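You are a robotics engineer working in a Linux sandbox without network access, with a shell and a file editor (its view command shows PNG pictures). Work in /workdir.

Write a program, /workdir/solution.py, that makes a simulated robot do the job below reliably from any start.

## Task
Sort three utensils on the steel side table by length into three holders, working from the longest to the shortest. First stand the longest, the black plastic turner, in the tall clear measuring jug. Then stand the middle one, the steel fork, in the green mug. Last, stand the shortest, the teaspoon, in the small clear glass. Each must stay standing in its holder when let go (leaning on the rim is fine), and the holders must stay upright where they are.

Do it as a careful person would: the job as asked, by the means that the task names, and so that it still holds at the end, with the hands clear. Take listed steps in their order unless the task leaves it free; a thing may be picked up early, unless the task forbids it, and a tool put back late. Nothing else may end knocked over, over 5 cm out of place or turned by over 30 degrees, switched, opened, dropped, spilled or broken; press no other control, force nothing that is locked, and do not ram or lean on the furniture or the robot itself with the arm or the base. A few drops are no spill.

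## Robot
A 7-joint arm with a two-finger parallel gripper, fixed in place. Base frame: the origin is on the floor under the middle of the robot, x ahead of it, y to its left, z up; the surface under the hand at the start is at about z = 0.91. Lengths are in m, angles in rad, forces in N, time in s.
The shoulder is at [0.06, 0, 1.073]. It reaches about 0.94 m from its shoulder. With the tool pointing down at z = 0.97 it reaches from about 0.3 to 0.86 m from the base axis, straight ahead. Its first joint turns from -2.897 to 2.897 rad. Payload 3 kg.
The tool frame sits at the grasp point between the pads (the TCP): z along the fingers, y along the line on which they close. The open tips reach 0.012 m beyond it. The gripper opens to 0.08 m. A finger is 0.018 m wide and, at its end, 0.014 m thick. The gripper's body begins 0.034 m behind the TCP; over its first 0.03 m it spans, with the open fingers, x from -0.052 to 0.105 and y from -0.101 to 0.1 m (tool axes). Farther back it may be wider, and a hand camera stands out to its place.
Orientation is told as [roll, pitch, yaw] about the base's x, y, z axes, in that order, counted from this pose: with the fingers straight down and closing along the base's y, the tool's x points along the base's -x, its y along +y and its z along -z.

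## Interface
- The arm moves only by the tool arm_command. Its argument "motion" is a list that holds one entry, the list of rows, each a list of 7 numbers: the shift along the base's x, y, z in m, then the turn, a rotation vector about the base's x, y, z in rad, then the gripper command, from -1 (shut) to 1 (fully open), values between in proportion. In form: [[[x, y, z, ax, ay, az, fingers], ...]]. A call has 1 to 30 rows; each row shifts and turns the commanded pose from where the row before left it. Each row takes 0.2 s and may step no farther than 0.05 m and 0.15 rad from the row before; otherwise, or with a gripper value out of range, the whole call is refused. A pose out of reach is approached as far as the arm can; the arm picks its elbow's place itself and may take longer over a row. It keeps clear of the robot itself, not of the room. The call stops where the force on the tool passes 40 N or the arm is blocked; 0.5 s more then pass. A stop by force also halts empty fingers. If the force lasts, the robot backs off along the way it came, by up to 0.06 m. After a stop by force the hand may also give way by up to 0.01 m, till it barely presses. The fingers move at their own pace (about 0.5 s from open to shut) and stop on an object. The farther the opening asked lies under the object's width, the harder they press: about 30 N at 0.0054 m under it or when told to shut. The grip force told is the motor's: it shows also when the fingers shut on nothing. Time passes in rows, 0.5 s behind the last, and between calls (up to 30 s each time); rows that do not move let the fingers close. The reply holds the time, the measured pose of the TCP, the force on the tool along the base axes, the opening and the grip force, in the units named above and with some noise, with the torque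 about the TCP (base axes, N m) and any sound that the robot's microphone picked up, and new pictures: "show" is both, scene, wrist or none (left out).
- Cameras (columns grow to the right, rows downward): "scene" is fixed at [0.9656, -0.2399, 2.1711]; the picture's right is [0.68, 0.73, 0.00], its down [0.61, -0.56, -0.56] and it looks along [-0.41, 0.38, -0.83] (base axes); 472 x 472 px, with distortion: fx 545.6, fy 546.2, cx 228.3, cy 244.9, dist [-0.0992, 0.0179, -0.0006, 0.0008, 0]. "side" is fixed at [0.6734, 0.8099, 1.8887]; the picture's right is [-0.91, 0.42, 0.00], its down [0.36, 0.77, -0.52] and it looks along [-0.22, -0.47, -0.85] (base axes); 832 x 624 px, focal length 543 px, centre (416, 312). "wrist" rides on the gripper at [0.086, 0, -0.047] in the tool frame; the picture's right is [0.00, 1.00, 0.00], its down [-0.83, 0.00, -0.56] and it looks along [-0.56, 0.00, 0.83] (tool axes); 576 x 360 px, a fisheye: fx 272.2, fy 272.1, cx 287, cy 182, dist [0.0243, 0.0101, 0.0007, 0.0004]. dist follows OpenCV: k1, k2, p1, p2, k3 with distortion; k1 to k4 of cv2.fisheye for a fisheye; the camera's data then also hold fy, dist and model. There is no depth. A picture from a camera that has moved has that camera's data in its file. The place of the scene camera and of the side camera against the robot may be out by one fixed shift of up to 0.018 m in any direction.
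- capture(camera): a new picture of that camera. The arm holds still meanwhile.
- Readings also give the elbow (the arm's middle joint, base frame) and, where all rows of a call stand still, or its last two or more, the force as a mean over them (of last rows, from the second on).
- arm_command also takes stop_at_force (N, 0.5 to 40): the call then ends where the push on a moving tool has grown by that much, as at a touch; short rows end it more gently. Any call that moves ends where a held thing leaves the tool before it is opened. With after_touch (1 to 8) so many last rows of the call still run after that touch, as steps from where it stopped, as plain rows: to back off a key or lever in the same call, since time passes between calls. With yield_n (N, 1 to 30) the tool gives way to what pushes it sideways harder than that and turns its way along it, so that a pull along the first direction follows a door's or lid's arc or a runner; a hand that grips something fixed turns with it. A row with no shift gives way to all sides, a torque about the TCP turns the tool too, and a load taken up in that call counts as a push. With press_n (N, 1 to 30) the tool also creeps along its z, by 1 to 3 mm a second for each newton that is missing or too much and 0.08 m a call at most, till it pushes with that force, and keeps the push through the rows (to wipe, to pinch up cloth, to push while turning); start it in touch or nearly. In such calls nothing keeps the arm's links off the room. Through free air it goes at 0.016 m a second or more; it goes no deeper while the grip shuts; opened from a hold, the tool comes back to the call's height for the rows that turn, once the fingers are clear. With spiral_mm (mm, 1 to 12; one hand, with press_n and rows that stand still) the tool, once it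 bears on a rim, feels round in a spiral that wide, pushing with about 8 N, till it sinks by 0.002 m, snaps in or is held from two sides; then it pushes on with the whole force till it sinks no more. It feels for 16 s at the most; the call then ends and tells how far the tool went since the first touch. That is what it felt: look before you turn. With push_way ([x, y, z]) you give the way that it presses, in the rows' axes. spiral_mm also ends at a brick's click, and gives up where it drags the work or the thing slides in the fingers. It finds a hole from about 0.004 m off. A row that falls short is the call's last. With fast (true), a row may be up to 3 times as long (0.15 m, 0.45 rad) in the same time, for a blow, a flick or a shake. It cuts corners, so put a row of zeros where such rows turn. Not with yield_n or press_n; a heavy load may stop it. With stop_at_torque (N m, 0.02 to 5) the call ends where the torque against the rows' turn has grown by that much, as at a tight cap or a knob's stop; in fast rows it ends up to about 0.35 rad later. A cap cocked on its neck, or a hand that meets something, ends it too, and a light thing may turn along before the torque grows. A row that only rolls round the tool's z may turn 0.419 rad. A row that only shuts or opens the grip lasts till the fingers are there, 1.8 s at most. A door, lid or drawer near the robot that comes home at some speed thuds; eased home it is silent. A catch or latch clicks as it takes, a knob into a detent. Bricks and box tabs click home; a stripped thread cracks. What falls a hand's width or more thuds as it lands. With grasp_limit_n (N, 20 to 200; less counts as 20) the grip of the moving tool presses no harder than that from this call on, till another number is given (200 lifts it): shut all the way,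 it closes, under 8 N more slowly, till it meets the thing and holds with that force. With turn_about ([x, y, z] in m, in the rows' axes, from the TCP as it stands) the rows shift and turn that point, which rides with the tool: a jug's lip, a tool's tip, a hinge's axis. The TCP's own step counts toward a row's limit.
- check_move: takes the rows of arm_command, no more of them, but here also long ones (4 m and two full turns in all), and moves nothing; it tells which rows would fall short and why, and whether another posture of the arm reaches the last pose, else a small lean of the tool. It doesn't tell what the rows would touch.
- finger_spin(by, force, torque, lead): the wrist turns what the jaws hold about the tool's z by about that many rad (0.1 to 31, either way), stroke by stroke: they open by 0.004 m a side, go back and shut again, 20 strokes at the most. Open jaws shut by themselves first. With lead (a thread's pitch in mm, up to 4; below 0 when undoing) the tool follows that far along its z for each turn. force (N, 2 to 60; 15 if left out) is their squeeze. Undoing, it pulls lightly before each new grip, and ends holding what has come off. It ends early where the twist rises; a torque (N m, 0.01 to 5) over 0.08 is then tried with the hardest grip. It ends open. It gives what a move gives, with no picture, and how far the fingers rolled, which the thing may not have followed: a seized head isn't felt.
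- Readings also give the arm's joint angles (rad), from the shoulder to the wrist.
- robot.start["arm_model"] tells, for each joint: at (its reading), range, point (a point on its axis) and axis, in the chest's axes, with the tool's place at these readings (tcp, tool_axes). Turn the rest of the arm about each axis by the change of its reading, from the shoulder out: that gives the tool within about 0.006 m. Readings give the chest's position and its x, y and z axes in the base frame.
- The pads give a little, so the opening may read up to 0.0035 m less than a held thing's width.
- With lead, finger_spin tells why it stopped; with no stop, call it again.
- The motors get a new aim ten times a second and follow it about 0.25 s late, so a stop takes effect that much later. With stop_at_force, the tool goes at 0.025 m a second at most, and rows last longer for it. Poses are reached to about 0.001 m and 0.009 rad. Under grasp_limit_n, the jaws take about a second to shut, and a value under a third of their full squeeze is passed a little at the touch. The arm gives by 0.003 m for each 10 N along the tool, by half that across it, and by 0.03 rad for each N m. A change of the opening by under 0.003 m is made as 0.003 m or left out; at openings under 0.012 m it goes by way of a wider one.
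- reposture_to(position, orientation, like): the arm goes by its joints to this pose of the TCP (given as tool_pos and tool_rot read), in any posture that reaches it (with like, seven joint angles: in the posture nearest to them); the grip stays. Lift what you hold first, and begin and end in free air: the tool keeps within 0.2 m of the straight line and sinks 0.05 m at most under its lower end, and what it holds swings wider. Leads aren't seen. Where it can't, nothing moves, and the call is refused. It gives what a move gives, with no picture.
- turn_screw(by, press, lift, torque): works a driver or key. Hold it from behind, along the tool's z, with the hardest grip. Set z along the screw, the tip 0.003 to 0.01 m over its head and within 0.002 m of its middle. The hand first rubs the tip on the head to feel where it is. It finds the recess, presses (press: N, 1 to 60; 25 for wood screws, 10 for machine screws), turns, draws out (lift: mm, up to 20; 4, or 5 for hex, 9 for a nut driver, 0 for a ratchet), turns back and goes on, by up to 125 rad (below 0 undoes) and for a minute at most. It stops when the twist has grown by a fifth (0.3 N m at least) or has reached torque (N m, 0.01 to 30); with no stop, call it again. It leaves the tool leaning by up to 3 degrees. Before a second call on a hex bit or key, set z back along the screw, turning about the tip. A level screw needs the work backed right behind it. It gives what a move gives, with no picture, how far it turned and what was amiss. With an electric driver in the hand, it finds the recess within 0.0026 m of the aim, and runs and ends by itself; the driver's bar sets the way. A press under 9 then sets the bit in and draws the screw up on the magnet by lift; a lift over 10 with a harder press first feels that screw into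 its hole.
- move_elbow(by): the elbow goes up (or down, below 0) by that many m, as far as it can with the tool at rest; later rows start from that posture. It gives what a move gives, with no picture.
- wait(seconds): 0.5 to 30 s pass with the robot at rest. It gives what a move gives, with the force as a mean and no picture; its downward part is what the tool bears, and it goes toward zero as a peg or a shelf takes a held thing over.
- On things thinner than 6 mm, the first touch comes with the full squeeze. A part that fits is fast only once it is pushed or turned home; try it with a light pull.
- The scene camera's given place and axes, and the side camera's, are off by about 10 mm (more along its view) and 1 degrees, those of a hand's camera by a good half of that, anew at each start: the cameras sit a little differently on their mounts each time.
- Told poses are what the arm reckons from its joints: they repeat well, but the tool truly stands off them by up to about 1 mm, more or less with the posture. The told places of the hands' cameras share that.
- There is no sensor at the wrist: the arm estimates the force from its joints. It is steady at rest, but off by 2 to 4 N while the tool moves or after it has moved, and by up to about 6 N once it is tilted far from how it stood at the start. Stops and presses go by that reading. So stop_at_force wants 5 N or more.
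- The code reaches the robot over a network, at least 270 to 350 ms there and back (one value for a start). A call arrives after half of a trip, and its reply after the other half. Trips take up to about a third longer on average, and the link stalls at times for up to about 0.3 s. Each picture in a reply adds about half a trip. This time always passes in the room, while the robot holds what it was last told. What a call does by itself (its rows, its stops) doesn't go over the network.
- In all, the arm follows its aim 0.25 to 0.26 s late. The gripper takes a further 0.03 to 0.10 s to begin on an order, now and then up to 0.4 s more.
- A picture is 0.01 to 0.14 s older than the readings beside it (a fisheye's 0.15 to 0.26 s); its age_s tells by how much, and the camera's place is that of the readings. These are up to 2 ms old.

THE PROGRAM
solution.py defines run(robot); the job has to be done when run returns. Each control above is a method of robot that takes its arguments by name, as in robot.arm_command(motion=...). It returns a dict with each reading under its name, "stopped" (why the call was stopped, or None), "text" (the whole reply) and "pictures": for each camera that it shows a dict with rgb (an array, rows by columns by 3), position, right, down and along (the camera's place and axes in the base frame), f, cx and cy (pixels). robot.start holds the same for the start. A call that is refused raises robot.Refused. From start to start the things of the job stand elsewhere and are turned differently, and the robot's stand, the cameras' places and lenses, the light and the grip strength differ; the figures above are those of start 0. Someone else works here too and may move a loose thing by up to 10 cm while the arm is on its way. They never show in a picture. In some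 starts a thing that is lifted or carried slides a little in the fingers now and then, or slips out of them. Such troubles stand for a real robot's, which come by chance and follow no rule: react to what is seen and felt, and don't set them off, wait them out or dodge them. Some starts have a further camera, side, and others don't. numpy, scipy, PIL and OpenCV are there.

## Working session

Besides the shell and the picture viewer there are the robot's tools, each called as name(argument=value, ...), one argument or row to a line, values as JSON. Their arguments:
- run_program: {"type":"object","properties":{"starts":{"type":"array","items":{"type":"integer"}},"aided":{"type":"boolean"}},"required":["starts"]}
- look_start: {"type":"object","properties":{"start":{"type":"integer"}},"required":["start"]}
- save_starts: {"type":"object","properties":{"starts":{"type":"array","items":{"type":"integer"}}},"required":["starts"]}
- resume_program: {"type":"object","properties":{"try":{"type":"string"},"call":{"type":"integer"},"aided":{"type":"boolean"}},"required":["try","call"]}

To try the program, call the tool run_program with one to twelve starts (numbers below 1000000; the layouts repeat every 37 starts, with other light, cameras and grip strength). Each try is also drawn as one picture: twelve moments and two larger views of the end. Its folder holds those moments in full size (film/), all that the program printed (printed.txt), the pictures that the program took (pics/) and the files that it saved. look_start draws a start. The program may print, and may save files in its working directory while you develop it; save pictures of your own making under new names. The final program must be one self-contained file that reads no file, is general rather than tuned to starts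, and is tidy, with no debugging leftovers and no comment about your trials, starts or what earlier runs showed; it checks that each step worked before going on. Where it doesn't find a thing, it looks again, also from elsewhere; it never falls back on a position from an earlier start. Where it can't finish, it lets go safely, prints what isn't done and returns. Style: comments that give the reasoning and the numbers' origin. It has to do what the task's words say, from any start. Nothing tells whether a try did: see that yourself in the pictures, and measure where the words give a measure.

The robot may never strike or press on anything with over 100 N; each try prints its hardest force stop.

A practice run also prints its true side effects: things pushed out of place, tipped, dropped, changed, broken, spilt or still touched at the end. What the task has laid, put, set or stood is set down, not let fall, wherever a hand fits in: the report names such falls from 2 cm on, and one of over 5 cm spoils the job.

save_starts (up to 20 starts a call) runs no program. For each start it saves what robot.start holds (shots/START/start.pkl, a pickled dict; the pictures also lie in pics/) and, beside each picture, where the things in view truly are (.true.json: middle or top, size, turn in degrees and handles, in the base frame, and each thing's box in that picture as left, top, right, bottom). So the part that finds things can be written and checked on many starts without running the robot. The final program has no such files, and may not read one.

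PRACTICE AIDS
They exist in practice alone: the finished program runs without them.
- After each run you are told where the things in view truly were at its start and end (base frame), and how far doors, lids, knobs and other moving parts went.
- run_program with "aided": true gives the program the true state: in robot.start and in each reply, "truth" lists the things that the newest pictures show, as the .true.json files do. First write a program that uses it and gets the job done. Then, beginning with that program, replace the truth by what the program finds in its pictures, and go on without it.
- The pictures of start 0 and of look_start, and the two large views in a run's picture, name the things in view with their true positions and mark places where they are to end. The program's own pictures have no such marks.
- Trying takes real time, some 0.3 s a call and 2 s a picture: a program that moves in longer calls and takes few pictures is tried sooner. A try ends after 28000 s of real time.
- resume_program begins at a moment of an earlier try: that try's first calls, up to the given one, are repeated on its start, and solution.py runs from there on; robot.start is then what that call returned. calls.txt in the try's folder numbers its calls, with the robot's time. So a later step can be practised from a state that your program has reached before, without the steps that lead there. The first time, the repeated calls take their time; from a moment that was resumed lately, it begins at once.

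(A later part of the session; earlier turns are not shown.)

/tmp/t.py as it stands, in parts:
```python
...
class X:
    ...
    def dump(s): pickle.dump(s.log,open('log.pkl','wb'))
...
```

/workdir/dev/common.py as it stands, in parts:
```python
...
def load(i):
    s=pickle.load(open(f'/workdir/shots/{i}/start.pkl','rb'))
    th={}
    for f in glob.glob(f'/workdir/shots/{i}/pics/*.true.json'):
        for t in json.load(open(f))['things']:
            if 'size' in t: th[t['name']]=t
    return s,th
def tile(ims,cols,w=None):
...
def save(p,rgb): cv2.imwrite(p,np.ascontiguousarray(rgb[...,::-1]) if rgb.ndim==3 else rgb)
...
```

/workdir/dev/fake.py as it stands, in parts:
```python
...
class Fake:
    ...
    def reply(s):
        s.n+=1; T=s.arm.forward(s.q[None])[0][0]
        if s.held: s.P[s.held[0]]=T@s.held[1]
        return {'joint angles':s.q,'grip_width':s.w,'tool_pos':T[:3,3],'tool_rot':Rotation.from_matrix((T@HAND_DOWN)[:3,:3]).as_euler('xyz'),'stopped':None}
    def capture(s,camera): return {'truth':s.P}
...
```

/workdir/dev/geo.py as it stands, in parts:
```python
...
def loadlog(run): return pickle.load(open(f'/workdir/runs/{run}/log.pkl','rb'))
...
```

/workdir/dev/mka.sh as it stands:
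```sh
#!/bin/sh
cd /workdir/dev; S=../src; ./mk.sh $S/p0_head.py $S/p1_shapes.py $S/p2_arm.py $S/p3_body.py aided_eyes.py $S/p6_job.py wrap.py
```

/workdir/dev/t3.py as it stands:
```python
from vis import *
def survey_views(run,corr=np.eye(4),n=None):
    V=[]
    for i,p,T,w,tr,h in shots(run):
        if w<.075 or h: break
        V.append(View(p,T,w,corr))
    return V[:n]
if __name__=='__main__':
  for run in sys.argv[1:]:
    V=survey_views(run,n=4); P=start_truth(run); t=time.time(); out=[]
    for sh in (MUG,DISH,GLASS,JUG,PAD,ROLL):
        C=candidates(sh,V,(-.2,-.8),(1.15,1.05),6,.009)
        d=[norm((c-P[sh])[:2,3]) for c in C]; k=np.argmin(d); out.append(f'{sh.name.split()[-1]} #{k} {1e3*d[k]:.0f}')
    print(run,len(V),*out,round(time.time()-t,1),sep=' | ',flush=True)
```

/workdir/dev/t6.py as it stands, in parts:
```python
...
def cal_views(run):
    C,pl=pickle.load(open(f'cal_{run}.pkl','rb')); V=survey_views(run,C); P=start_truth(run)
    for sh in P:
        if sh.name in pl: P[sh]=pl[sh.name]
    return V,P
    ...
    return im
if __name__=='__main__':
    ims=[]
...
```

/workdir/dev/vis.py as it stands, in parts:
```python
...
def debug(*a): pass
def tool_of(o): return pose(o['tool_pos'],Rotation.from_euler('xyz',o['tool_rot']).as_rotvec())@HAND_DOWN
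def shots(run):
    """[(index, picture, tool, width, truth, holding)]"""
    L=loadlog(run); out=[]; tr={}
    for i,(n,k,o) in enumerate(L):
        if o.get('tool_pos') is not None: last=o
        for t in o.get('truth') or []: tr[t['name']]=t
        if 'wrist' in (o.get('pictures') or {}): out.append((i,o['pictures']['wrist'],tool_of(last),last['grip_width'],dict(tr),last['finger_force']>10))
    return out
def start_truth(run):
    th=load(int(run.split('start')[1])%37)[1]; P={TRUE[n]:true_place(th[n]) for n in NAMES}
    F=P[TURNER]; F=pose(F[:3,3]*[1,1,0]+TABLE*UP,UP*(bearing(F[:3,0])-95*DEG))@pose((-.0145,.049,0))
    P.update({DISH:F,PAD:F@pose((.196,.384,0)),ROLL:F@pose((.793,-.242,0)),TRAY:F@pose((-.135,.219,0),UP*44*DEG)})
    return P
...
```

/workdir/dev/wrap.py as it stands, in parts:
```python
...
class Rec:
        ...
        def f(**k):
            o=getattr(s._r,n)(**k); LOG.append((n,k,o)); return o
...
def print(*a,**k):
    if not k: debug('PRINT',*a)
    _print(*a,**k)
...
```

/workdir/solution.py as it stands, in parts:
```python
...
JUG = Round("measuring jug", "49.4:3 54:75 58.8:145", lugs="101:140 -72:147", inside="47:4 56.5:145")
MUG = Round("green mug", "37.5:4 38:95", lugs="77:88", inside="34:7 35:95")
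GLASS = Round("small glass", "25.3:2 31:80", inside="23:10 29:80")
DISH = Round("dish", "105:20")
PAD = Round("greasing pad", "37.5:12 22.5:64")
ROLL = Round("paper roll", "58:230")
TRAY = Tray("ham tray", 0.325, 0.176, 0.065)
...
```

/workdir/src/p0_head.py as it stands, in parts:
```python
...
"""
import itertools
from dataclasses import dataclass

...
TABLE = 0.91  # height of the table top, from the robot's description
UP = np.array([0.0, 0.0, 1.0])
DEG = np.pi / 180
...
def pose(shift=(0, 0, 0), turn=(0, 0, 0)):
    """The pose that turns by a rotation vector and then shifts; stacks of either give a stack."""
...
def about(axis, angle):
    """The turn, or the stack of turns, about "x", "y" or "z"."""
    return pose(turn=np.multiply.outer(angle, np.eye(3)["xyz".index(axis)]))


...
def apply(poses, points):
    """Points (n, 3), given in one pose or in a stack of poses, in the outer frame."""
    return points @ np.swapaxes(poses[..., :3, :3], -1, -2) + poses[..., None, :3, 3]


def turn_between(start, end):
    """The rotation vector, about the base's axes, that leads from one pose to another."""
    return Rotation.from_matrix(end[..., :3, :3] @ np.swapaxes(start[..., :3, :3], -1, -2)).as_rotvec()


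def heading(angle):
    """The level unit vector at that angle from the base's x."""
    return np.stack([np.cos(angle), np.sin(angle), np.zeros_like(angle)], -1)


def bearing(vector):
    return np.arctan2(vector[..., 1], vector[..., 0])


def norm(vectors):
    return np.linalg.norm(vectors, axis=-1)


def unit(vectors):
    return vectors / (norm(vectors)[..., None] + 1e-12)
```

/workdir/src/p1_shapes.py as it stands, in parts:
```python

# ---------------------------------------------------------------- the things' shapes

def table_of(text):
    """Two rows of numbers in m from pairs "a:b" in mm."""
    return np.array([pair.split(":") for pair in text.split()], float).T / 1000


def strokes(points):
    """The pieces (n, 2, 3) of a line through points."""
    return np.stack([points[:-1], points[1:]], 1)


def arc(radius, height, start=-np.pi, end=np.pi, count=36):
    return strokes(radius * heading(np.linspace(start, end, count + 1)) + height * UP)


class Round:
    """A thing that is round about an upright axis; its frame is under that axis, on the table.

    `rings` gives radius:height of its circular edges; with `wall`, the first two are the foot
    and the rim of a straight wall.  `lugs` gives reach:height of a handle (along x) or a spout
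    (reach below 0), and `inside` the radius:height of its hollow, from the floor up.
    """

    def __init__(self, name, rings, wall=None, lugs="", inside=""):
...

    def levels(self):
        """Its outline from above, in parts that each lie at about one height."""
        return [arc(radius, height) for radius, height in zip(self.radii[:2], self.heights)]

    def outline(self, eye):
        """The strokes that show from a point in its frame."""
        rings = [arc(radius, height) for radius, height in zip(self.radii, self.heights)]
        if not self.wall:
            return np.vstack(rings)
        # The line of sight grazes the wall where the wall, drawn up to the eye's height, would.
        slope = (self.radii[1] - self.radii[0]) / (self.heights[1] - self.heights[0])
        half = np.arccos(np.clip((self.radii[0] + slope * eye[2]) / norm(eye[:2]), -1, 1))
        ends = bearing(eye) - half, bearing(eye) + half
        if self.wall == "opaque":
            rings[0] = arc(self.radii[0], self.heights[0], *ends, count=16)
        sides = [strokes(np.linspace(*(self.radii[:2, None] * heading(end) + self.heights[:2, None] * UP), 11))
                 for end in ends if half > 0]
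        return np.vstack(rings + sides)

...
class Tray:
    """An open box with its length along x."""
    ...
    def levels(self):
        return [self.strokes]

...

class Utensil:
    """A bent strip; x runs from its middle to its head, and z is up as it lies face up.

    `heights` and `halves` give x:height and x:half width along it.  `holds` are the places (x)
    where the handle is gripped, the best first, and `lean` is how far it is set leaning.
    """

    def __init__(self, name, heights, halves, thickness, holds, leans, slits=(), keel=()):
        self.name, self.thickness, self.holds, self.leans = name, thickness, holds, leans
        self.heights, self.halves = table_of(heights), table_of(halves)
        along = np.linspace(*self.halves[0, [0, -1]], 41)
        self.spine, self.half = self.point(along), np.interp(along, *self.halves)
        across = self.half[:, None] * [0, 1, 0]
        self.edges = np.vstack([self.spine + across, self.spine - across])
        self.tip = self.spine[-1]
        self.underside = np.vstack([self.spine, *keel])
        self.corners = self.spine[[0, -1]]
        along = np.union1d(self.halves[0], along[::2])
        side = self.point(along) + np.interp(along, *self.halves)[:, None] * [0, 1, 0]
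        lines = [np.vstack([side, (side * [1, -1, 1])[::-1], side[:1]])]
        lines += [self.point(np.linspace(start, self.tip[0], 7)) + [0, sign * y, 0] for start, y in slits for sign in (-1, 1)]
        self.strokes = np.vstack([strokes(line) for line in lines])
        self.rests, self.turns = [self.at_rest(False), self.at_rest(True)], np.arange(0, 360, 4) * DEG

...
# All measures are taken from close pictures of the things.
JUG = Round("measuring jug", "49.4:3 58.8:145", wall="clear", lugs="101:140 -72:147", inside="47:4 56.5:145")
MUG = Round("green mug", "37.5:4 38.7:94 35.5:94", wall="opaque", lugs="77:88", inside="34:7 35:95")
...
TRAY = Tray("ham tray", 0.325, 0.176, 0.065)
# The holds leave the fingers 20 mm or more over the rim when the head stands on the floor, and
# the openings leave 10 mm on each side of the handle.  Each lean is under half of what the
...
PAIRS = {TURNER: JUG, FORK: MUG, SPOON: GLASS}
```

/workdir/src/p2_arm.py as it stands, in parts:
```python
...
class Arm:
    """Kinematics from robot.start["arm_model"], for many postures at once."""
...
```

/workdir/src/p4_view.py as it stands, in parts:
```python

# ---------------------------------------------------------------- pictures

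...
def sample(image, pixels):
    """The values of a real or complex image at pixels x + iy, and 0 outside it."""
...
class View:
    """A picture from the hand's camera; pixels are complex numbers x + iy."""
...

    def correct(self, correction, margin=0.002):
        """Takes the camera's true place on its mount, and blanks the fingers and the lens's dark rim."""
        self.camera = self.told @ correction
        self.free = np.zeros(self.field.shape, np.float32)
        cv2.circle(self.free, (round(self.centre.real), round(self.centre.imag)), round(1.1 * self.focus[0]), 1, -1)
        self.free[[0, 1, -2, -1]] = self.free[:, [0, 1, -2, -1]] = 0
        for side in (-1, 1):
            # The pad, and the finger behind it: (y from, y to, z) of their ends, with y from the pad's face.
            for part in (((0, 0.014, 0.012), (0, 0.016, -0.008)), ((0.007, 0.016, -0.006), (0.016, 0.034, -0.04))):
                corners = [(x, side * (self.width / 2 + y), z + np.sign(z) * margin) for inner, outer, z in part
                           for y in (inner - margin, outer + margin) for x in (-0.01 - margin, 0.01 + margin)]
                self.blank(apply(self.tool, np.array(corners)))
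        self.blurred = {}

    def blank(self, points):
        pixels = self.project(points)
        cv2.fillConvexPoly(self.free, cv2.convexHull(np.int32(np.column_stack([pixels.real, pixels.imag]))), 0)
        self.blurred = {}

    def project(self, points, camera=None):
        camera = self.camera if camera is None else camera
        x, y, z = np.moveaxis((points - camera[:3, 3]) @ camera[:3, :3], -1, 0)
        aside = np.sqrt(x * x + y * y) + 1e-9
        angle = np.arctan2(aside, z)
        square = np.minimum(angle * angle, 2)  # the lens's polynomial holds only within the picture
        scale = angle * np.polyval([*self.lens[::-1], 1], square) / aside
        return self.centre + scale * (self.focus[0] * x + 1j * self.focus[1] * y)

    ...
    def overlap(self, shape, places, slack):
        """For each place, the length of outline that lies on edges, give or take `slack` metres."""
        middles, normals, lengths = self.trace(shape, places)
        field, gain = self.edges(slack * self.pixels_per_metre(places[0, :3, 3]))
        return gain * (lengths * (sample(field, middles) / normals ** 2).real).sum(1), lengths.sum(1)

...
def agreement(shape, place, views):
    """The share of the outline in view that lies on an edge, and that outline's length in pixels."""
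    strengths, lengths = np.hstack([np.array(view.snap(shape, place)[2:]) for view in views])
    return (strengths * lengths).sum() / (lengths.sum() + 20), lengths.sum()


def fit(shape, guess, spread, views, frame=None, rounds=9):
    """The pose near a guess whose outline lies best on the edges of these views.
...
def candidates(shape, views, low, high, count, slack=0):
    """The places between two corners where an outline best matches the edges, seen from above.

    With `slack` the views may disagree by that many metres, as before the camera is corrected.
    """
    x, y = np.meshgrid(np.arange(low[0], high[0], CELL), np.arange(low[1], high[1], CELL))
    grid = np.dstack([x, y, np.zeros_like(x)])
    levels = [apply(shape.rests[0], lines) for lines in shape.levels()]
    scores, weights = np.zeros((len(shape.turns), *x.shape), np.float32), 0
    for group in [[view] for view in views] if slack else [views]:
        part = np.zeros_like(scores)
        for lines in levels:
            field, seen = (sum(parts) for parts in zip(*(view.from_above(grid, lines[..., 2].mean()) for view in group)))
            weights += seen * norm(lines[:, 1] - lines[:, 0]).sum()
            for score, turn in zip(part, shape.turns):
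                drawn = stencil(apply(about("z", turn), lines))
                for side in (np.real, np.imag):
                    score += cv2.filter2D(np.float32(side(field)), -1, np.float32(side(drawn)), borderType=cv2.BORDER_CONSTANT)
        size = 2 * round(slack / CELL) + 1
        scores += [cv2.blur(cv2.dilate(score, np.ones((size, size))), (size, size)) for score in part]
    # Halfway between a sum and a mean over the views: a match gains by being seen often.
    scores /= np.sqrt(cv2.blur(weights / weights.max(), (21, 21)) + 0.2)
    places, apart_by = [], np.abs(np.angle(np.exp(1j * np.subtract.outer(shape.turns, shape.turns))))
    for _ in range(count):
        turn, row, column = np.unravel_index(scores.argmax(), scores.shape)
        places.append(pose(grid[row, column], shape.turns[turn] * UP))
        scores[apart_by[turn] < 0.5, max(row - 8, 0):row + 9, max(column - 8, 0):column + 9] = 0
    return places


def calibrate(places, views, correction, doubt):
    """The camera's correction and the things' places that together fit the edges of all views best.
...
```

View /workdir/dev/a.png

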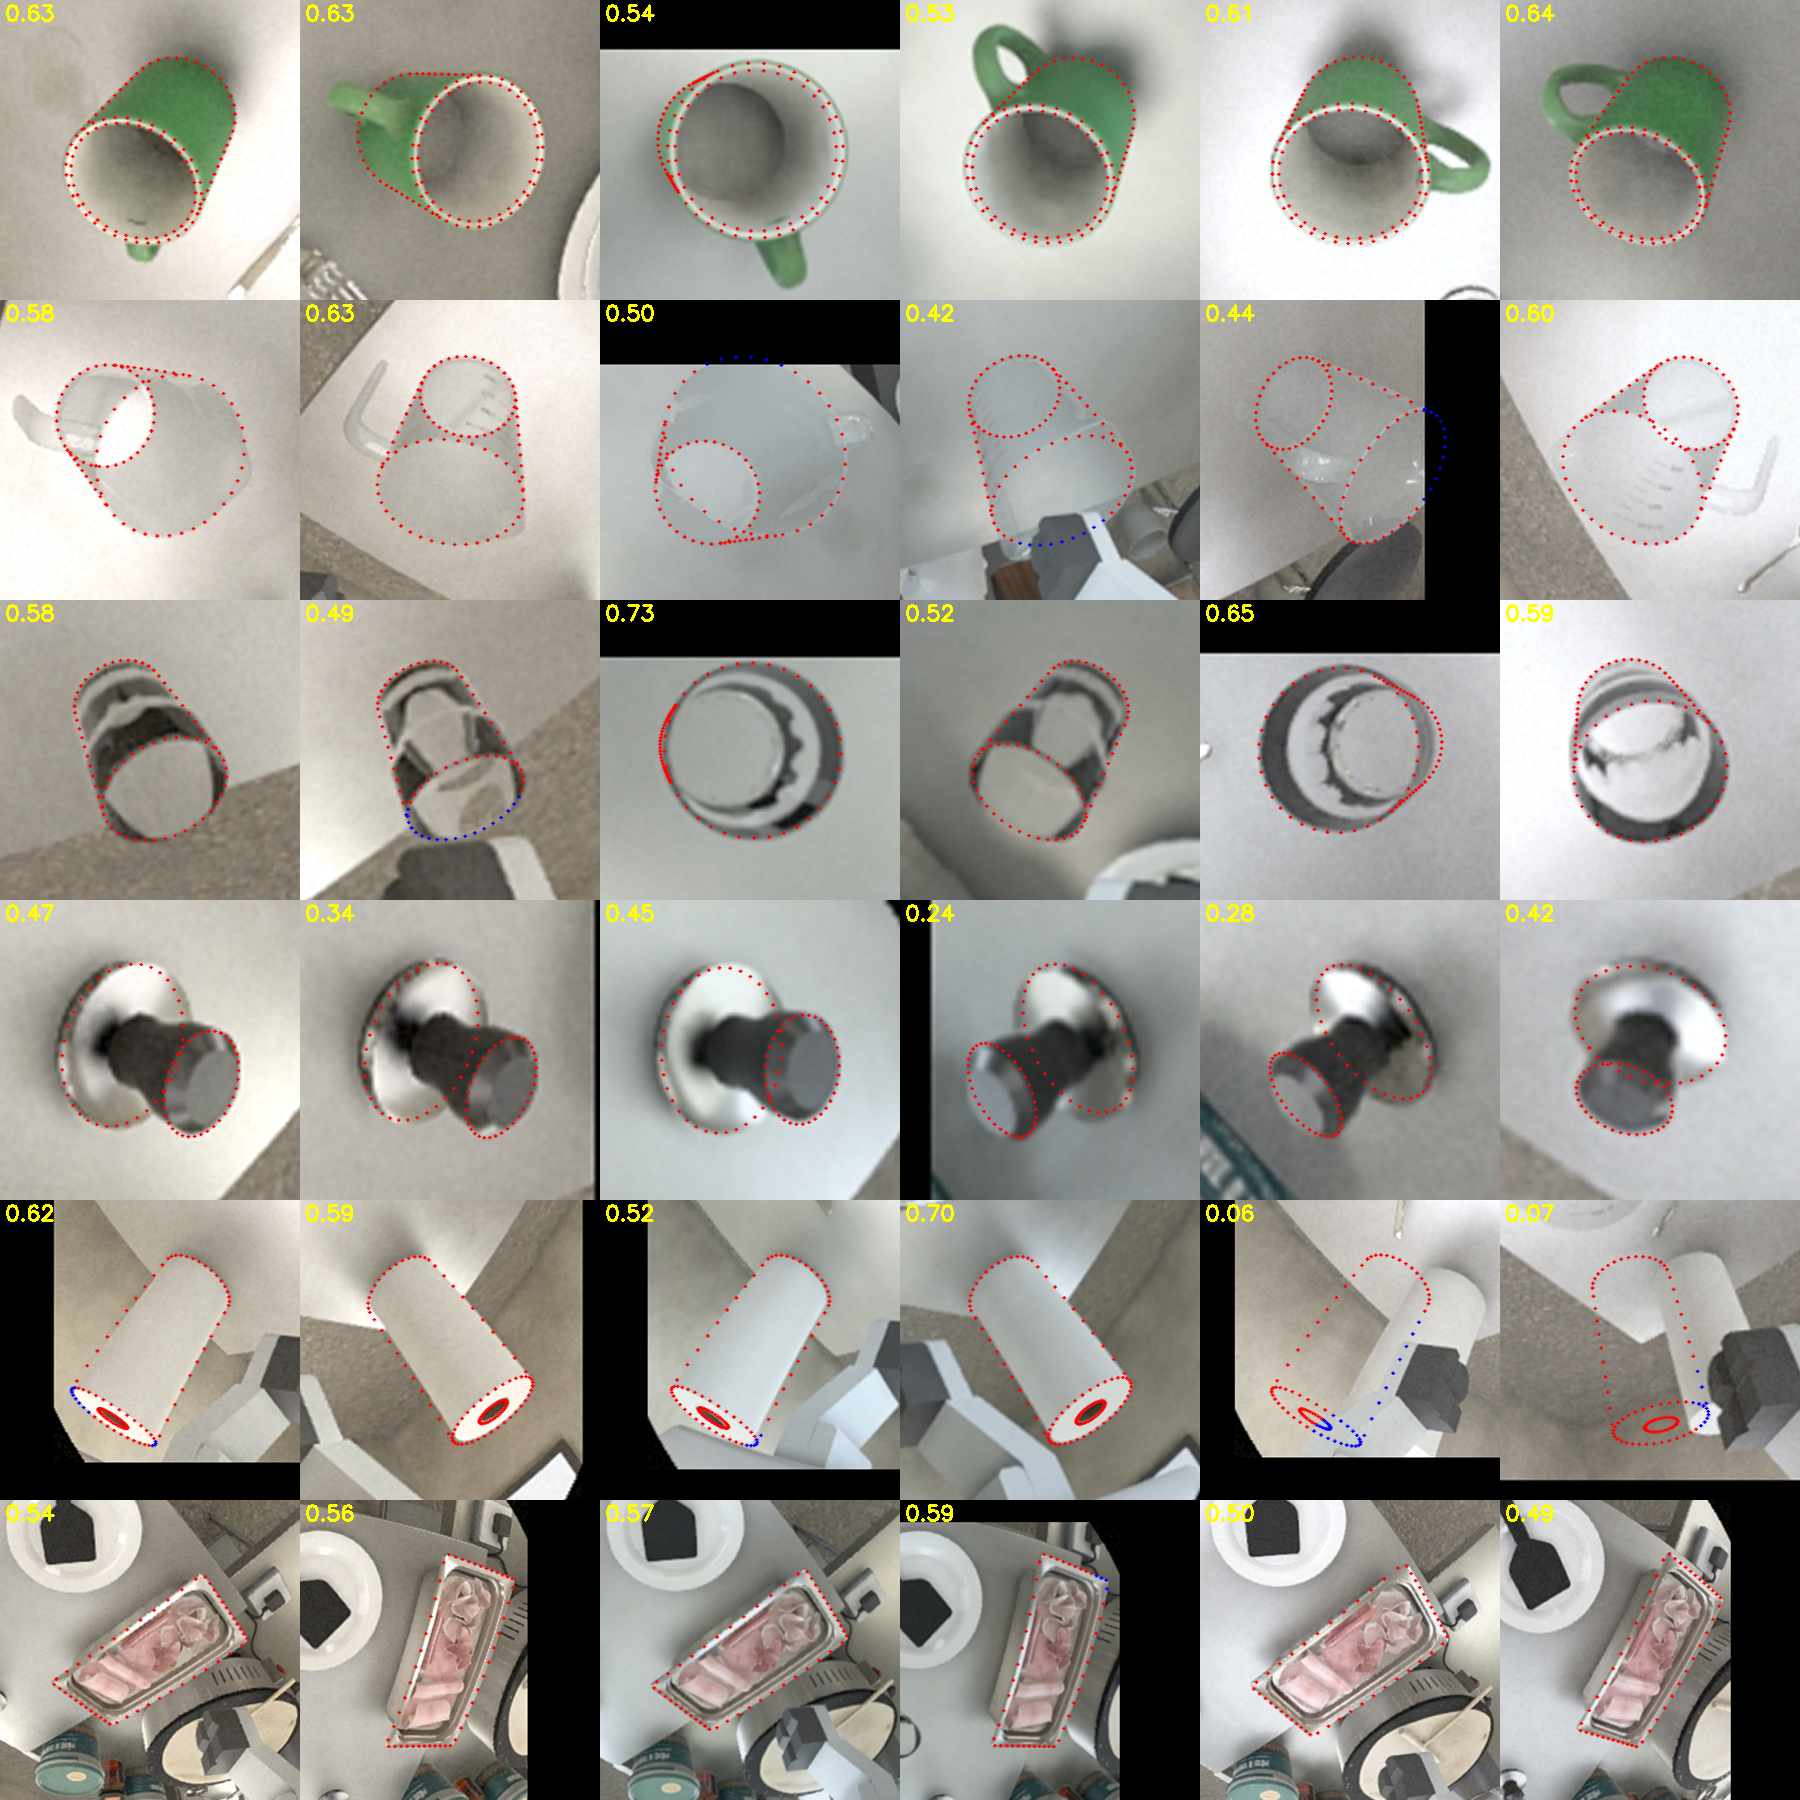

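```bash
cd /workdir/dev; cat > t7.py <<'E'
from t6 import *
runs=[f[4:-4] for f in sorted(glob.glob('cal_009*.pkl'))]
ims=[]
for sh in (JUG,MUG):
    L=[]
    for r in runs:
        C,pl=pickle.load(open(f'cal_{r}.pkl','rb')); P=pl[sh.name]
        for i,p,T,w,tr,h in shots(r):
            cam=np.eye(4); cam[:3]=np.c_[p['right'],p['down'],p['along'],p['position']]; cam=cam@C
            e=(np.linalg.inv(P)@cam)[:3,3]-[.07,0,.07]; d=apply(np.linalg.inv(cam)@P,np.array([[.07,0,.07]]))[0]
            if abs(np.arctan2(d[0],d[2]))<.8 and -.45<np.arctan2(d[1],d[2])<.3: L.append((abs(e[1])/norm(e)**2,r,i,p,T,w,C,P))
    for s,r,i,p,T,w,C,P in sorted(L,key=lambda a:-a[0])[:4]:
        v=View(p,T,w,C); x,z=np.meshgrid(np.arange(.02,.12,.00025),np.arange(.16,0,-.00025))
        q=v.project(apply(P,np.c_[x.ravel(),0*x.ravel(),z.ravel()])).reshape(x.shape)
        im=cv2.remap(p['rgb'],np.float32(q.real),np.float32(q.imag),cv2.INTER_CUBIC).astype(float); lo,hi=np.percentile(im,[1,99]); im=np.uint8(np.clip((im-lo)/(hi-lo),0,1)*255)
        im[::40,::4]=(255,0,0); im[::4,::40]=(255,0,0)
        ims.append(lab(im,f'{r} {i}'))
save('a.png',tile(ims,4))
E
python t7.py
```

```text
(no output)
```

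View /workdir/dev/a.png

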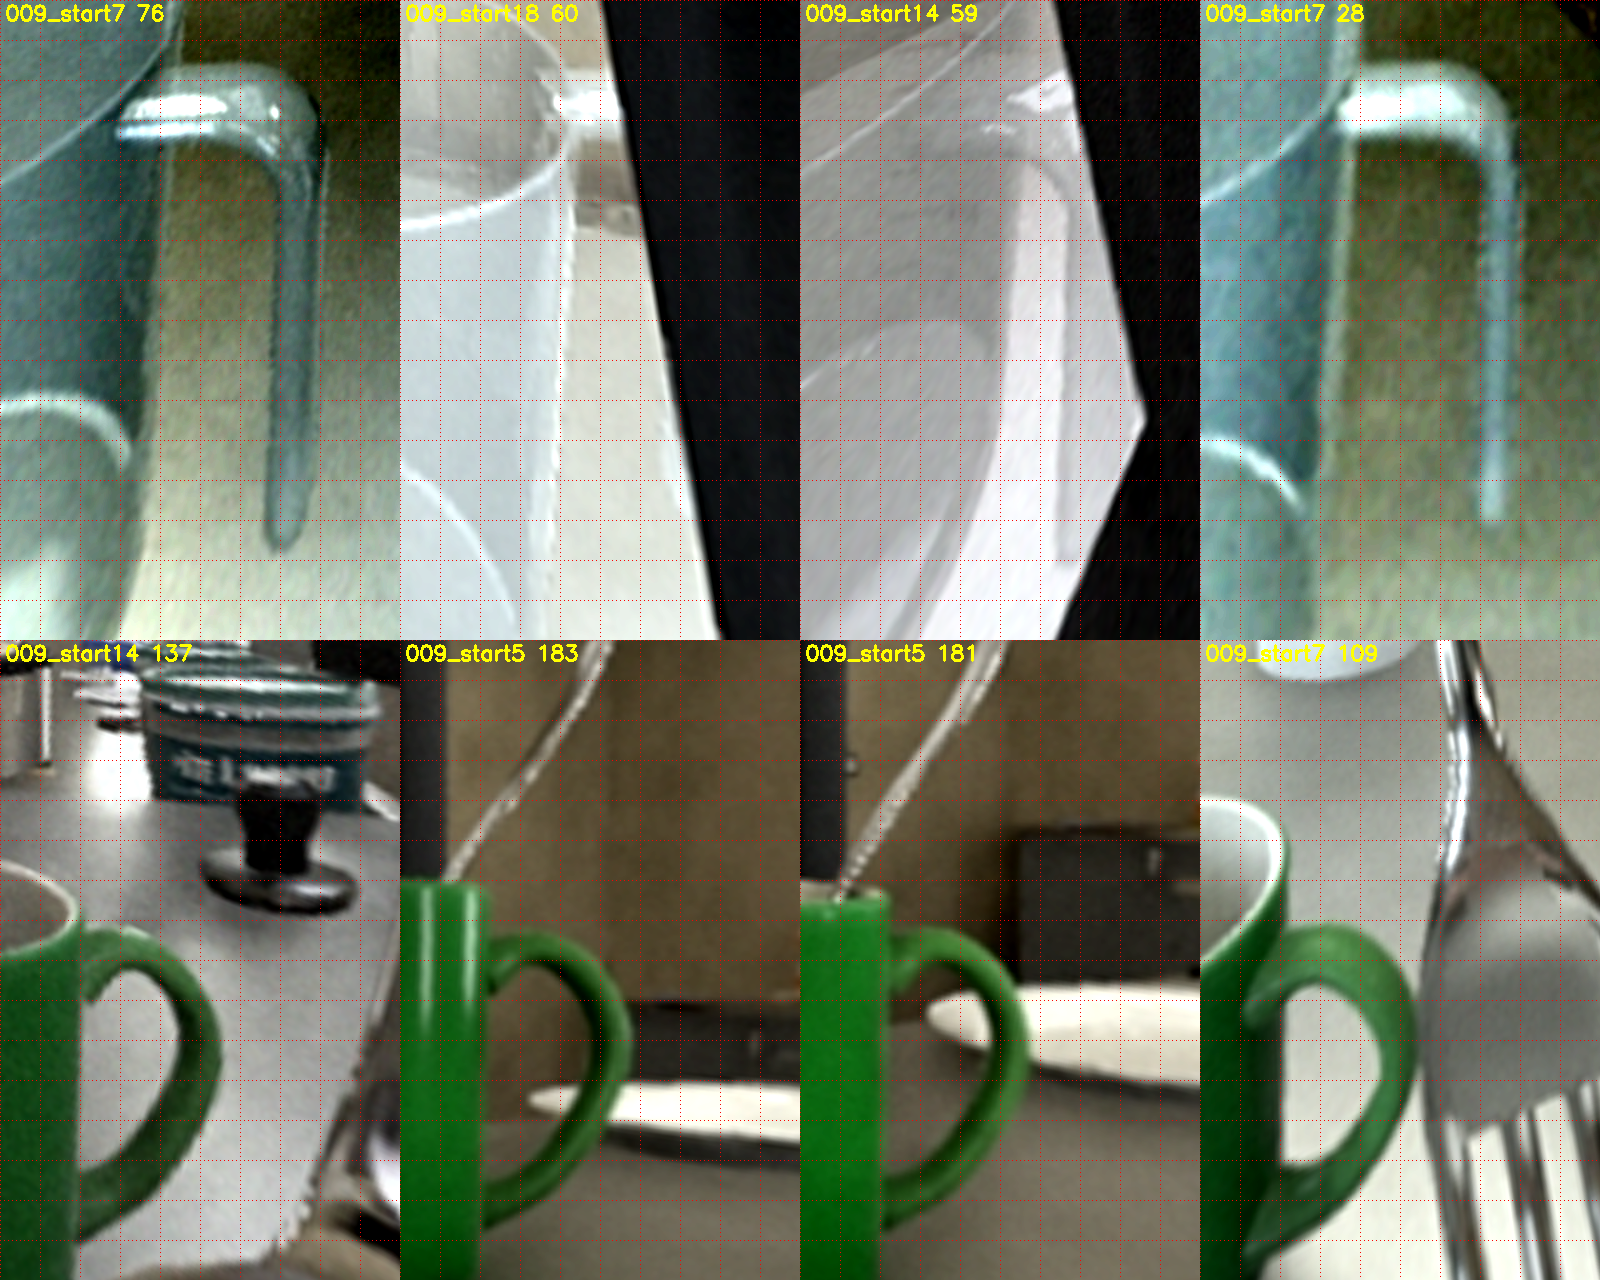

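```bash
cd /workdir/dev; cat > t8.py <<'E'
from t6 import *
runs=[f[4:-4] for f in sorted(glob.glob('cal_00*.pkl'))]
class W:
    def __init__(s,t):
        x,z=table_of(t); s.s=strokes(np.c_[x,0*x,z])
    def outline(s,eye): return s.s
H={JUG:W("64:134 72:135 80:135 90:131 95:120 95:110 95:100 95:90 95:80 95:70 94:60 94:50 93:40 93:30"),MUG:W("43:79 50:83 58:82 67:74 71:67 72:60 72:52 70:45 66:37 60:29 52:23 43:19")}
for r in runs:
    V,P=cal_views(r); o=[]
    for sh in H:
        a=np.arange(-180,180,4)*DEG
        for sl in (.003,.005):
            sc=sum(v.overlap(H[sh],P[sh]@about('z',a),sl)[0] for v in V); k=sc.argmax()
            o.append(f'{a[k]/DEG:4.0f} {sc[abs(a)>.5].max()/sc.max():.2f}')
    for sh in (PAD,ROLL,TRAY):
        t=time.time(); C=candidates(sh,V,(-.2,-.8),(1.15,1.05),6); F=[fit(sh,c@sh.rests[0],(.004,.004,0,0,0,.03*(sh is TRAY)),V) for c in C]
        A=[agreement(sh,f,V)[0] for f in F]; k=np.argmax(A)
        o.append(f'{sh.name[-4:]} #{k} {A[k]:.2f} {np.round(1e3*(F[k]-P[sh])[:2,3])} {max([a for a,f in zip(A,F) if norm((f-F[k])[:2,3])>.03],default=0):.2f} {time.time()-t:.0f}s')
    print(r,*o,sep=' | ',flush=True)
E
python t8.py
```

```text
006_start0 |   -8 0.15 |   -8 0.10 |    4 0.02 |    4 0.03 |  pad #2 0.34 [1. 1.] 0.32 3s | roll #0 0.70 [-75.  14.] 0.15 4s | tray #1 0.61 [ -44. -344.] 0.61 11s
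006_start1 |   -8 0.23 |   -8 0.22 |   -8 -0.14 |   -4 -0.14 |  pad #2 0.40 [-0.  1.] 0.30 2s | roll #0 0.69 [ 18. 106.] 0.16 3s | tray #0 0.64 [-0. -1.] 0.44 9s
006_start12 |    8 0.86 |    8 0.94 |    8 -0.03 |   -4 -0.06 |  pad #1 0.33 [-1.  1.] 0.29 2s | roll #0 0.65 [  9. 100.] 0.15 3s | tray #0 0.59 [-1. -2.] 0.47 9s
006_start15 |    8 0.31 |    8 0.31 |    4 -0.14 |    4 -0.18 |  pad #1 0.40 [ 6. -6.] 0.29 2s | roll #0 0.63 [-8. 16.] 0.15 3s | tray #0 0.56 [6. 0.] 0.28 9s
006_start18 |    8 0.23 |    8 0.27 |   -8 -0.92 |   -8 -5.90 |  pad #1 0.43 [1. 4.] 0.34 2s | roll #0 0.68 [ 39. 130.] 0.20 3s | tray #0 0.66 [-1.  2.] 0.56 10s
006_start3 |    8 0.16 |    8 0.18 |   -4 0.01 |   -4 -0.04 |  pad #1 0.35 [2. 4.] 0.28 2s | roll #0 0.68 [ 1. 87.] 0.20 3s | tray #0 0.64 [1. 2.] 0.46 8s
006_start5 |   -8 0.46 |   -8 0.43 |   -4 0.31 |   -4 0.39 |  pad #1 0.35 [ 0. -1.] 0.32 2s | roll #0 0.66 [ 2. -2.] 0.26 3s | tray #5 0.54 [  29. -407.] 0.51 9s
006_start8 |   -8 0.26 |   -8 0.25 |   -8 0.12 |   -4 0.15 |  pad #1 0.34 [2. 2.] 0.31 2s | roll #0 0.69 [ 27. -22.] 0.14 3s | tray #0 0.61 [0. 2.] 0.44 10s
009_start10 |   -8 0.16 |   -8 0.13 |   -4 0.11 |   -4 0.15 |  pad #1 0.39 [-2. -2.] 0.29 3s | roll #0 0.63 [-5. 85.] 0.24 3s | tray #0 0.56 [ 1. -2.] 0.47 10s
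009_start14 |   -8 0.23 |   -8 0.19 |   -8 0.05 |   -4 0.01 |  pad #1 0.40 [-0.  2.] 0.30 2s | roll #0 0.61 [ 2. 92.] 0.20 3s | tray #0 0.49 [-1.  0.] 0.44 9s
009_start15 |    8 0.22 |    8 0.19 |   -8 -0.18 |   -8 -0.38 |  pad #1 0.37 [ 5. -8.] 0.32 3s | roll #0 0.66 [-8. 18.] 0.14 4s | tray #1 0.58 [ 5. -1.] 0.44 10s
009_start18 |    8 0.21 |    8 0.26 |   -8 0.02 |   -4 -0.08 |  pad #1 0.45 [0. 2.] 0.35 2s | roll #0 0.70 [ 36. 130.] 0.22 3s | tray #0 0.57 [-1.  1.] 0.48 9s
009_start2 |    8 0.15 |    8 0.15 |   -8 -0.00 |   -4 -0.04 |  pad #1 0.41 [ 1. -0.] 0.32 3s | roll #0 0.65 [ 5. -6.] 0.18 4s | tray #0 0.53 [-0.  0.] 0.45 10s
009_start4 |   -8 0.18 |   -8 0.20 |   -8 0.06 |   -4 0.09 |  pad #1 0.37 [3. 4.] 0.29 3s | roll #0 0.60 [-65.  21.] 0.22 4s | tray #0 0.56 [2. 2.] 0.48 10s
009_start5 |   -8 0.44 |   -8 0.38 |   -4 -0.15 |   -4 -0.29 |  pad #5 0.34 [ 2. -3.] 0.30 3s | roll #0 0.69 [ 1. -3.] 0.19 4s | tray #0 0.52 [ 2. -2.] 0.30 9s
009_start7 |    8 0.22 |    8 0.26 |    4 -0.03 |    4 -0.12 |  pad #1 0.35 [1. 3.] 0.31 4s | roll #0 0.70 [ 22. -17.] 0.16 4s | tray #0 0.57 [-2.  2.] 0.47 10s
```

```bash
cd /workdir/dev; cat > t9.py <<'E'
from t6 import *
runs=['006_start1','006_start3','009_start2','009_start7','009_start10','009_start14','009_start18','009_start5']
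D=[cal_views(r) for r in runs]
for V,P in D:
    for sh in (ROLL,): P[sh]=candidates(sh,V,(.6,-.8),(1.15,.5),1)[0]@sh.rests[0]
    for sh in (PAD,ROLL,TRAY): P[sh]=fit(sh,P[sh],(.004,.004,0,0,0,.03*(sh is TRAY)),V)
# ring scan: agreement of a ring (r,z) about each thing's axis
ims=[]
for sh,rs,zs in ((PAD,(8,48),(-5,75)),(ROLL,(10,70),(200,260)),(MUG,(25,45),(-5,105)),(GLASS,(18,38),(-5,95)),(JUG,(40,65),(-5,155)),(DISH,(50,112),(-5,30))):
    R=np.linspace(*rs,41)/1e3; Z=np.linspace(*zs,61)/1e3; S=np.zeros((len(Z),len(R))); N=S.copy()
    a=np.arange(48)*2*np.pi/48
    for V,P in D:
        for v in V:
            pts=P[sh][:3,3]+R[None,:,None,None]*heading(a)+Z[:,None,None,None]*UP
            q=v.project(pts); t=np.roll(q,1,-1)-np.roll(q,-1,-1); l=abs(t)*sample(v.free,q)
            S+=(l*(sample(v.field,q)/-(t/abs(t))**2).real).sum(-1); N+=l.sum(-1)
    S/=N; pk=np.argwhere((S==cv2.dilate(S,np.ones((5,5))))&(S>.2))
    print(sh.name,[(round(R[j]*1e3,1).item(),round(Z[i]*1e3,1).item(),round(S[i,j],2).item()) for i,j in sorted(pk,key=lambda p:-S[tuple(p)])[:6]])
best=[]
for L in (.318,.322,.326,.33):
  for W in (.168,.172,.176,.18):
    for H in (.06,.065,.07,.075):
        T=Tray('t',L,W,H); best.append((np.mean([agreement(T,P[TRAY],V)[0] for V,P in D]),L,W,H))
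print(sorted(best)[-4:])
E
python t9.py
```

```text
greasing pad [(22.0, 57.7, 0.39), (15.0, 64.3, 0.36), (15.0, 15.0, 0.25), (38.0, 12.3, 0.24), (40.0, 3.0, 0.2)]
paper roll [(17.5, 229.0, 0.69), (55.0, 229.0, 0.65), (37.0, 236.0, 0.39), (20.5, 241.0, 0.36), (38.5, 222.0, 0.34), (22.0, 215.0, 0.29)]
green mug [(35.0, 94.0, 0.47), (39.0, 94.0, 0.47), (37.0, 2.3, 0.32)]
small glass [(31.0, 80.0, 0.47), (30.5, 53.3, 0.33), (26.0, 73.3, 0.28), (27.0, 5.0, 0.26), (24.5, 18.3, 0.26), (25.5, 10.0, 0.22)]
measuring jug [(49.4, 3.0, 0.45), (58.8, 144.3, 0.36)]
dish [(104.2, 18.3, 0.69), (81.0, 14.2, 0.25), (51.6, 11.3, 0.22)]
[(np.float64(0.5556688455328357), 0.33, 0.18, 0.065), (np.float64(0.5604518797241554), 0.326, 0.18, 0.065), (np.float64(0.5619197665846241), 0.33, 0.176, 0.065), (np.float64(0.5661399320875935), 0.326, 0.176, 0.065)]
```

```bash
cd /workdir/src; python - <<'E'
s=open('p1_shapes.py').read()
a=s.index('class Round:'); b=s.index('class Utensil:')
s=s[:a]+'''class Handle:
    """A cup's handle: a rod 12 mm thick along reach:height, in the plane of x and z."""

    def __init__(self, line):
        reach, height = table_of(line)
        self.line = np.column_stack([reach, np.zeros_like(reach), height])

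    def outline(self, eye):
        aside = 0.006 * unit(np.cross(np.gradient(self.line, axis=0), eye - self.line))
        return np.vstack([strokes(self.line + aside), strokes(self.line - aside)])


class Round:
    """A thing that is round about an upright axis; its frame is under that axis, on the table.

    `rings` gives radius:height of its circular edges; with `wall`, the first two are the foot
    and the rim of a straight wall.  `inside` gives radius:height of its hollow, from the floor
    up.  A handle points along x, and a spout stands out so many metres on the other side.
    """

    def __init__(self, name, rings, wall=None, inside="", handle=None, spout=0):
        self.name, self.wall, self.handle, self.spout = name, wall, handle, spout
        self.radii, self.heights = table_of(rings)
        self.top = self.heights.max()
        self.inside = table_of(inside) if inside else None
        self.rings = [arc(radius, height) for radius, height in zip(self.radii, self.heights)]
        self.levels = [ring for ring, radius in zip(self.rings, self.radii) if radius > 0.02]
        self.corners, self.rests, self.turns = np.zeros((1, 3)), [pose(TABLE * UP)], [0]

    def outline(self, eye):
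        if not self.wall:
            return np.vstack(self.rings)
        # The line of sight grazes the wall where the wall, drawn up to the eye's height, would.
        slope = (self.radii[1] - self.radii[0]) / (self.heights[1] - self.heights[0])
        half = np.arccos(np.clip((self.radii[0] + slope * eye[2]) / norm(eye[:2]), -1, 1))
        ends = bearing(eye) - half, bearing(eye) + half
        foot = self.rings[0] if self.wall == "clear" else arc(self.radii[0], self.heights[0], *ends, count=16)
        sides = [strokes(np.linspace(*(self.radii[:2, None] * heading(end) + self.heights[:2, None] * UP), 11))
                 for end in ends if half > 0]
        return np.vstack([foot, *self.rings[1:], *sides])

    def blocks(self, place):
        lugs = [*(self.handle.line[:5] if self.handle else [])]
        lugs += [(0.01 - self.radii[1] - self.spout, 0, self.top - 0.004)] * bool(self.spout)
        return ([(*place[:2, 3], radius + 0.002, TABLE + height + 0.002) for radius, height in zip(self.radii, self.heights)]
                + [(x, y, 0.011, z + 0.006) for x, y, z in apply(place, np.reshape(lugs, (-1, 3)))])


class Tray:
    """An open box with its length along x."""

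    def __init__(self, name, length, width, top):
        self.name, self.half, self.top = name, np.array([length, width]) / 2, top
        self.corners = np.array([(*(self.half * signs), top) for signs in ((1, 1), (-1, 1), (-1, -1), (1, -1))])
        self.levels = [np.vstack([strokes(np.linspace(self.corners[k - 1], self.corners[k], 13)) for k in range(4)])]
        self.rests, self.turns = [pose(TABLE * UP)], np.arange(0, 180, 3) * DEG

    def outline(self, eye):
        return self.levels[0]

    def blocks(self, place):
        length, width = self.half
        middles = [(x, 0, 0) for x in np.linspace(width - length, length - width, 5)]
        corners = [(a * (length - 0.025), b * (width - 0.025), 0) for a in (-1, 1) for b in (-1, 1)]
        return [(x, y, radius, TABLE + self.top) for points, radius in ((middles, width + 0.004), (corners, 0.033))
                for x, y, _ in apply(place, np.array(points))]


'''+s[b:]
s=s.replace('''        self.strokes = np.vstack([strokes(line) for line in lines])
''','''        self.levels = [np.vstack([strokes(line) for line in lines])]
''').replace('''    def levels(self):
        return [self.strokes]

    def outline(self, eye):
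        return self.strokes
''','''    def outline(self, eye):
        return self.levels[0]
''')
a=s.index('JUG = Round'); b=s.index('# The holds leave')
s=s[:a]+'''JUG = Round("measuring jug", "49.4:3 58.8:145", "clear", inside="47:4 56.5:145", spout=0.013,
            handle=Handle("64:134 73:135 82:134 90:131 95:120 95:105 95:90 95:75 94:60 94:45 93:30"))
MUG = Round("green mug", "37.5:4 38.9:94 35.2:94", "opaque", inside="34:7 35:95",
            handle=Handle("43:79 50:83 58:82 67:74 72:60 72:52 70:45 66:37 60:29 52:23 43:19"))
GLASS = Round("small glass", "25.8:3 31:80", "opaque", inside="23:10 29:80")
DISH = Round("dish", "104.6:18.4")
PAD = Round("greasing pad", "15:15 22:58 39:9 15:64", "opaque")
ROLL = Round("paper roll", "55:0 55:229 17.5:229", "opaque")
TRAY = Tray("ham tray", 0.326, 0.176, 0.065)
'''+s[b:]
s=s.replace('''# ---------------------------------------------------------------- the things' shapes
''','''# ---------------------------------------------------------------- the things' shapes
#
# Each shape tells, in its own frame: `outline(eye)`, the strokes that show from a point;
# `levels`, its outline from above in parts of about one height; `rests` and `turns`, the ways
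# in which it may be on the table; and `corners`, the points that move most as it turns.
# `blocks(place)` are upright cylinders (x, y, radius, top) that cover it.
''').lstrip('\n')
open('p1_shapes.py','w').write('\n\n'+s)
s=open('p0_head.py').read().rstrip('\n')+'\n'
s=s.replace('import itertools\n','import copy\nimport itertools\n')
open('p0_head.py','w').write(s)
s=open('p4_view.py').read()
s=s.replace('shape.levels()','shape.levels')
s=s.replace('''    def project(self, points, camera=None):''','''    def without(self, places):
        """The same picture with these things blanked, so that they are not taken for others."""
        view = copy.copy(self)
        view.free, view.blurred = self.free.copy(), {}
        for shape, place in places.items():
            points = apply(place, self.outline(shape, place).reshape(-1, 3))
            ahead = points[(points - self.camera[:3, 3]) @ self.camera[:3, 2] > 0]
            if len(ahead):
                view.blank(ahead)
        return view

    def project(self, points, camera=None):''')
s=s.replace('''        cv2.fillConvexPoly(self.free, cv2.convexHull(np.int32(np.column_stack([pixels.real, pixels.imag]))), 0)
        self.blurred = {}
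''','''        hull = cv2.convexHull(np.int32(np.round(np.column_stack([pixels.real, pixels.imag]))))
        cv2.fillConvexPoly(self.free, hull, 0)
        cv2.polylines(self.free, [hull], True, 0, thickness=5)  # an edge is about that many pixels wide
''')
s=s.replace("def correct(self, correction, margin=0.002):","def correct(self, correction, margin=0.001):")
s=s.replace("(((0, 0.014, 0.012), (0, 0.016, -0.008))","(((0, 0.014, 0.01), (0, 0.016, -0.008))")
open('p4_view.py','w').write(s)
E
cat > p5_eyes.py <<'E'


# ---------------------------------------------------------------- knowing where things are

def merit(shape, place, views):
    """Ranks matches by their excess over chance, weighed by how much of them was in view."""
    share, length = agreement(shape, place, views)
    return (share - 0.15) * length ** 0.5


class Eyes:
    """Takes pictures with the hand's camera and keeps the things' places."""

    def __init__(self, body):
        self.body, self.places, self.correction = body, {}, np.eye(4)
        self.first = self.view_of(body.robot.start)
        self.mount = np.linalg.inv(body.tool) @ self.first.camera

    def view_of(self, reply):
        return View(reply["pictures"]["wrist"], self.body.tool, self.body.width, self.correction)

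    def look(self):
        return self.view_of(self.body.robot.capture(camera="wrist"))

    def masked(self, shape, views):
        """The views with all else blanked but the dish, on which a utensil may lie."""
        kept = (shape, DISH) if shape in PAIRS else (shape,)
        return [view.without({other: place for other, place in self.places.items() if other not in kept})
                for view in views]

    def search(self, shape, views, low, high):
        """Looks for a thing on the table between two corners; tells whether it is there."""
        views, turning = self.masked(shape, views), len(shape.turns) > 1
        places = [fit(shape, spot @ shape.rests[0], (0.003, 0.003, 0, 0, 0, 0.03 * turning), views, rounds=4)
                  for spot in candidates(shape, views, low, high, 8)]
        places.sort(key=lambda place: -merit(shape, place, views))
        places = [fit(shape, place @ np.linalg.inv(shape.rests[0]) @ rest, (0.002, 0.002, 0, 0, 0, 0.02 * turning), views)
                  for place in places[:3] for rest in shape.rests]
        best = max(places, key=lambda place: merit(shape, place, views))
        debug('search', shape.name, np.round(agreement(shape, best, views), 2), [round(merit(shape, place, views), 1) for place in places])
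        self.cands = [(place, *agreement(shape, place, views), merit(shape, place, views)) for place in places]
        self.places[shape] = best
        self.turn_handle(shape, views)
        return True

    def turn_handle(self, shape, views):
        if getattr(shape, "handle", None):
            places = self.places[shape] @ about("z", np.arange(0, 360, 3) * DEG)
            self.places[shape] = max(places, key=lambda place: sum(view.overlap(shape.handle, place[None], 0.002)[0] for view in views))

    def span(self, margin):
        middles = np.array([place[:2, 3] for place in self.places.values()])
        return middles.min(0) - margin, middles.max(0) + margin

    def anchor(self, views):
        """Finds the two things with the plainest outlines, roughly, with the camera not yet corrected."""
        shoulder = self.body.arm.shoulder[:2]
        for shape in (MUG, DISH):
            self.places[shape] = candidates(shape, views, shoulder - (0.3, 1), shoulder + 1, 1, slack=0.009)[0] @ shape.rests[0]

    def correct(self, shapes, views, doubt):
        self.correction, places = calibrate({shape: self.places[shape] for shape in shapes}, views, self.correction, doubt)
        self.places.update(places)
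        for view in views:
            view.correct(self.correction)

    def map_things(self, views):
        self.correct((MUG, DISH), views, 0.008)
        self.correct((MUG, DISH), views, 0.001)
        for shape in (JUG, GLASS, ROLL, TRAY, PAD):
            self.search(shape, views, *self.span(0.75))
        for doubt in (0.002, 0):
            self.correct((MUG, DISH, JUG, GLASS, ROLL), views, doubt)
        self.turn_handle(MUG, views)
        for shape in PAIRS:
            self.search(shape, views, *self.span(0.25))
E
cd ../dev; cat > t10.py <<'E'
from t6 import *
import vis
class B: pass
def eyes_for(run):
    L=loadlog(run); b=B(); b.robot=B(); b.robot.start=L[0][2]; b.arm=Arm(L[0][2]); b.tool=tool_of(L[0][2]); b.width=.08
    return Eyes(b)
if __name__=='__main__':
  for run in sys.argv[1:]:
    t=time.time(); V=survey_views(run); P=start_truth(run); E=eyes_for(run); out=[]
    s0=E.search
    def s(sh,*a):
        t0=time.time(); r=s0(sh,*a); c=sorted(E.cands,key=lambda c:-c[3]); p=c[0][0]; oth=[x for x in c if norm((x[0]-p)[:2,3])>.015 or (sh in PAIRS and x[0][:3,0]@p[:3,0]<.9)]
        p=E.places[sh]; e=apart(sh,p,P[sh]) if sh in PAIRS else norm((p-P[sh])[:2,3])
        out.append(f'{sh.name.split()[-1][:4]} e{1e3*e:.0f} {c[0][1]:.2f}/{c[0][3]:.0f}'+(f' ({oth[0][1]:.2f}/{oth[0][3]:.0f})' if oth else '')); return r
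    E.search=s
    apart=lambda sh,a,b: norm(apply(a,sh.spine)-apply(b,sh.spine)).max()
    E.anchor(V); E.map_things(V)
    print(run[2:].replace('_start','/'),*out,'yaw',*[round(turn_between(P[sh],E.places[sh])[2]/DEG) for sh in (JUG,MUG)],f'{time.time()-t:.0f}s',sep='|',flush=True)
    pickle.dump((E.correction,{sh.name:p for sh,p in E.places.items()}),open(f'cal_{run}.pkl','wb'))
E
export OMP_NUM_THREADS=1; (python t10.py 009_start{2,4,5,7,10,14,15,18} > o1.txt 2>&1 & python t10.py 006_start{0,1,3,5,8,12,15,18} > o2.txt 2>&1; wait); cat o1.txt o2.txt
```

```text
Still running in the background as job /tmp/bash_jobs.1000/7b1b379430e8 (pid 3398).
```

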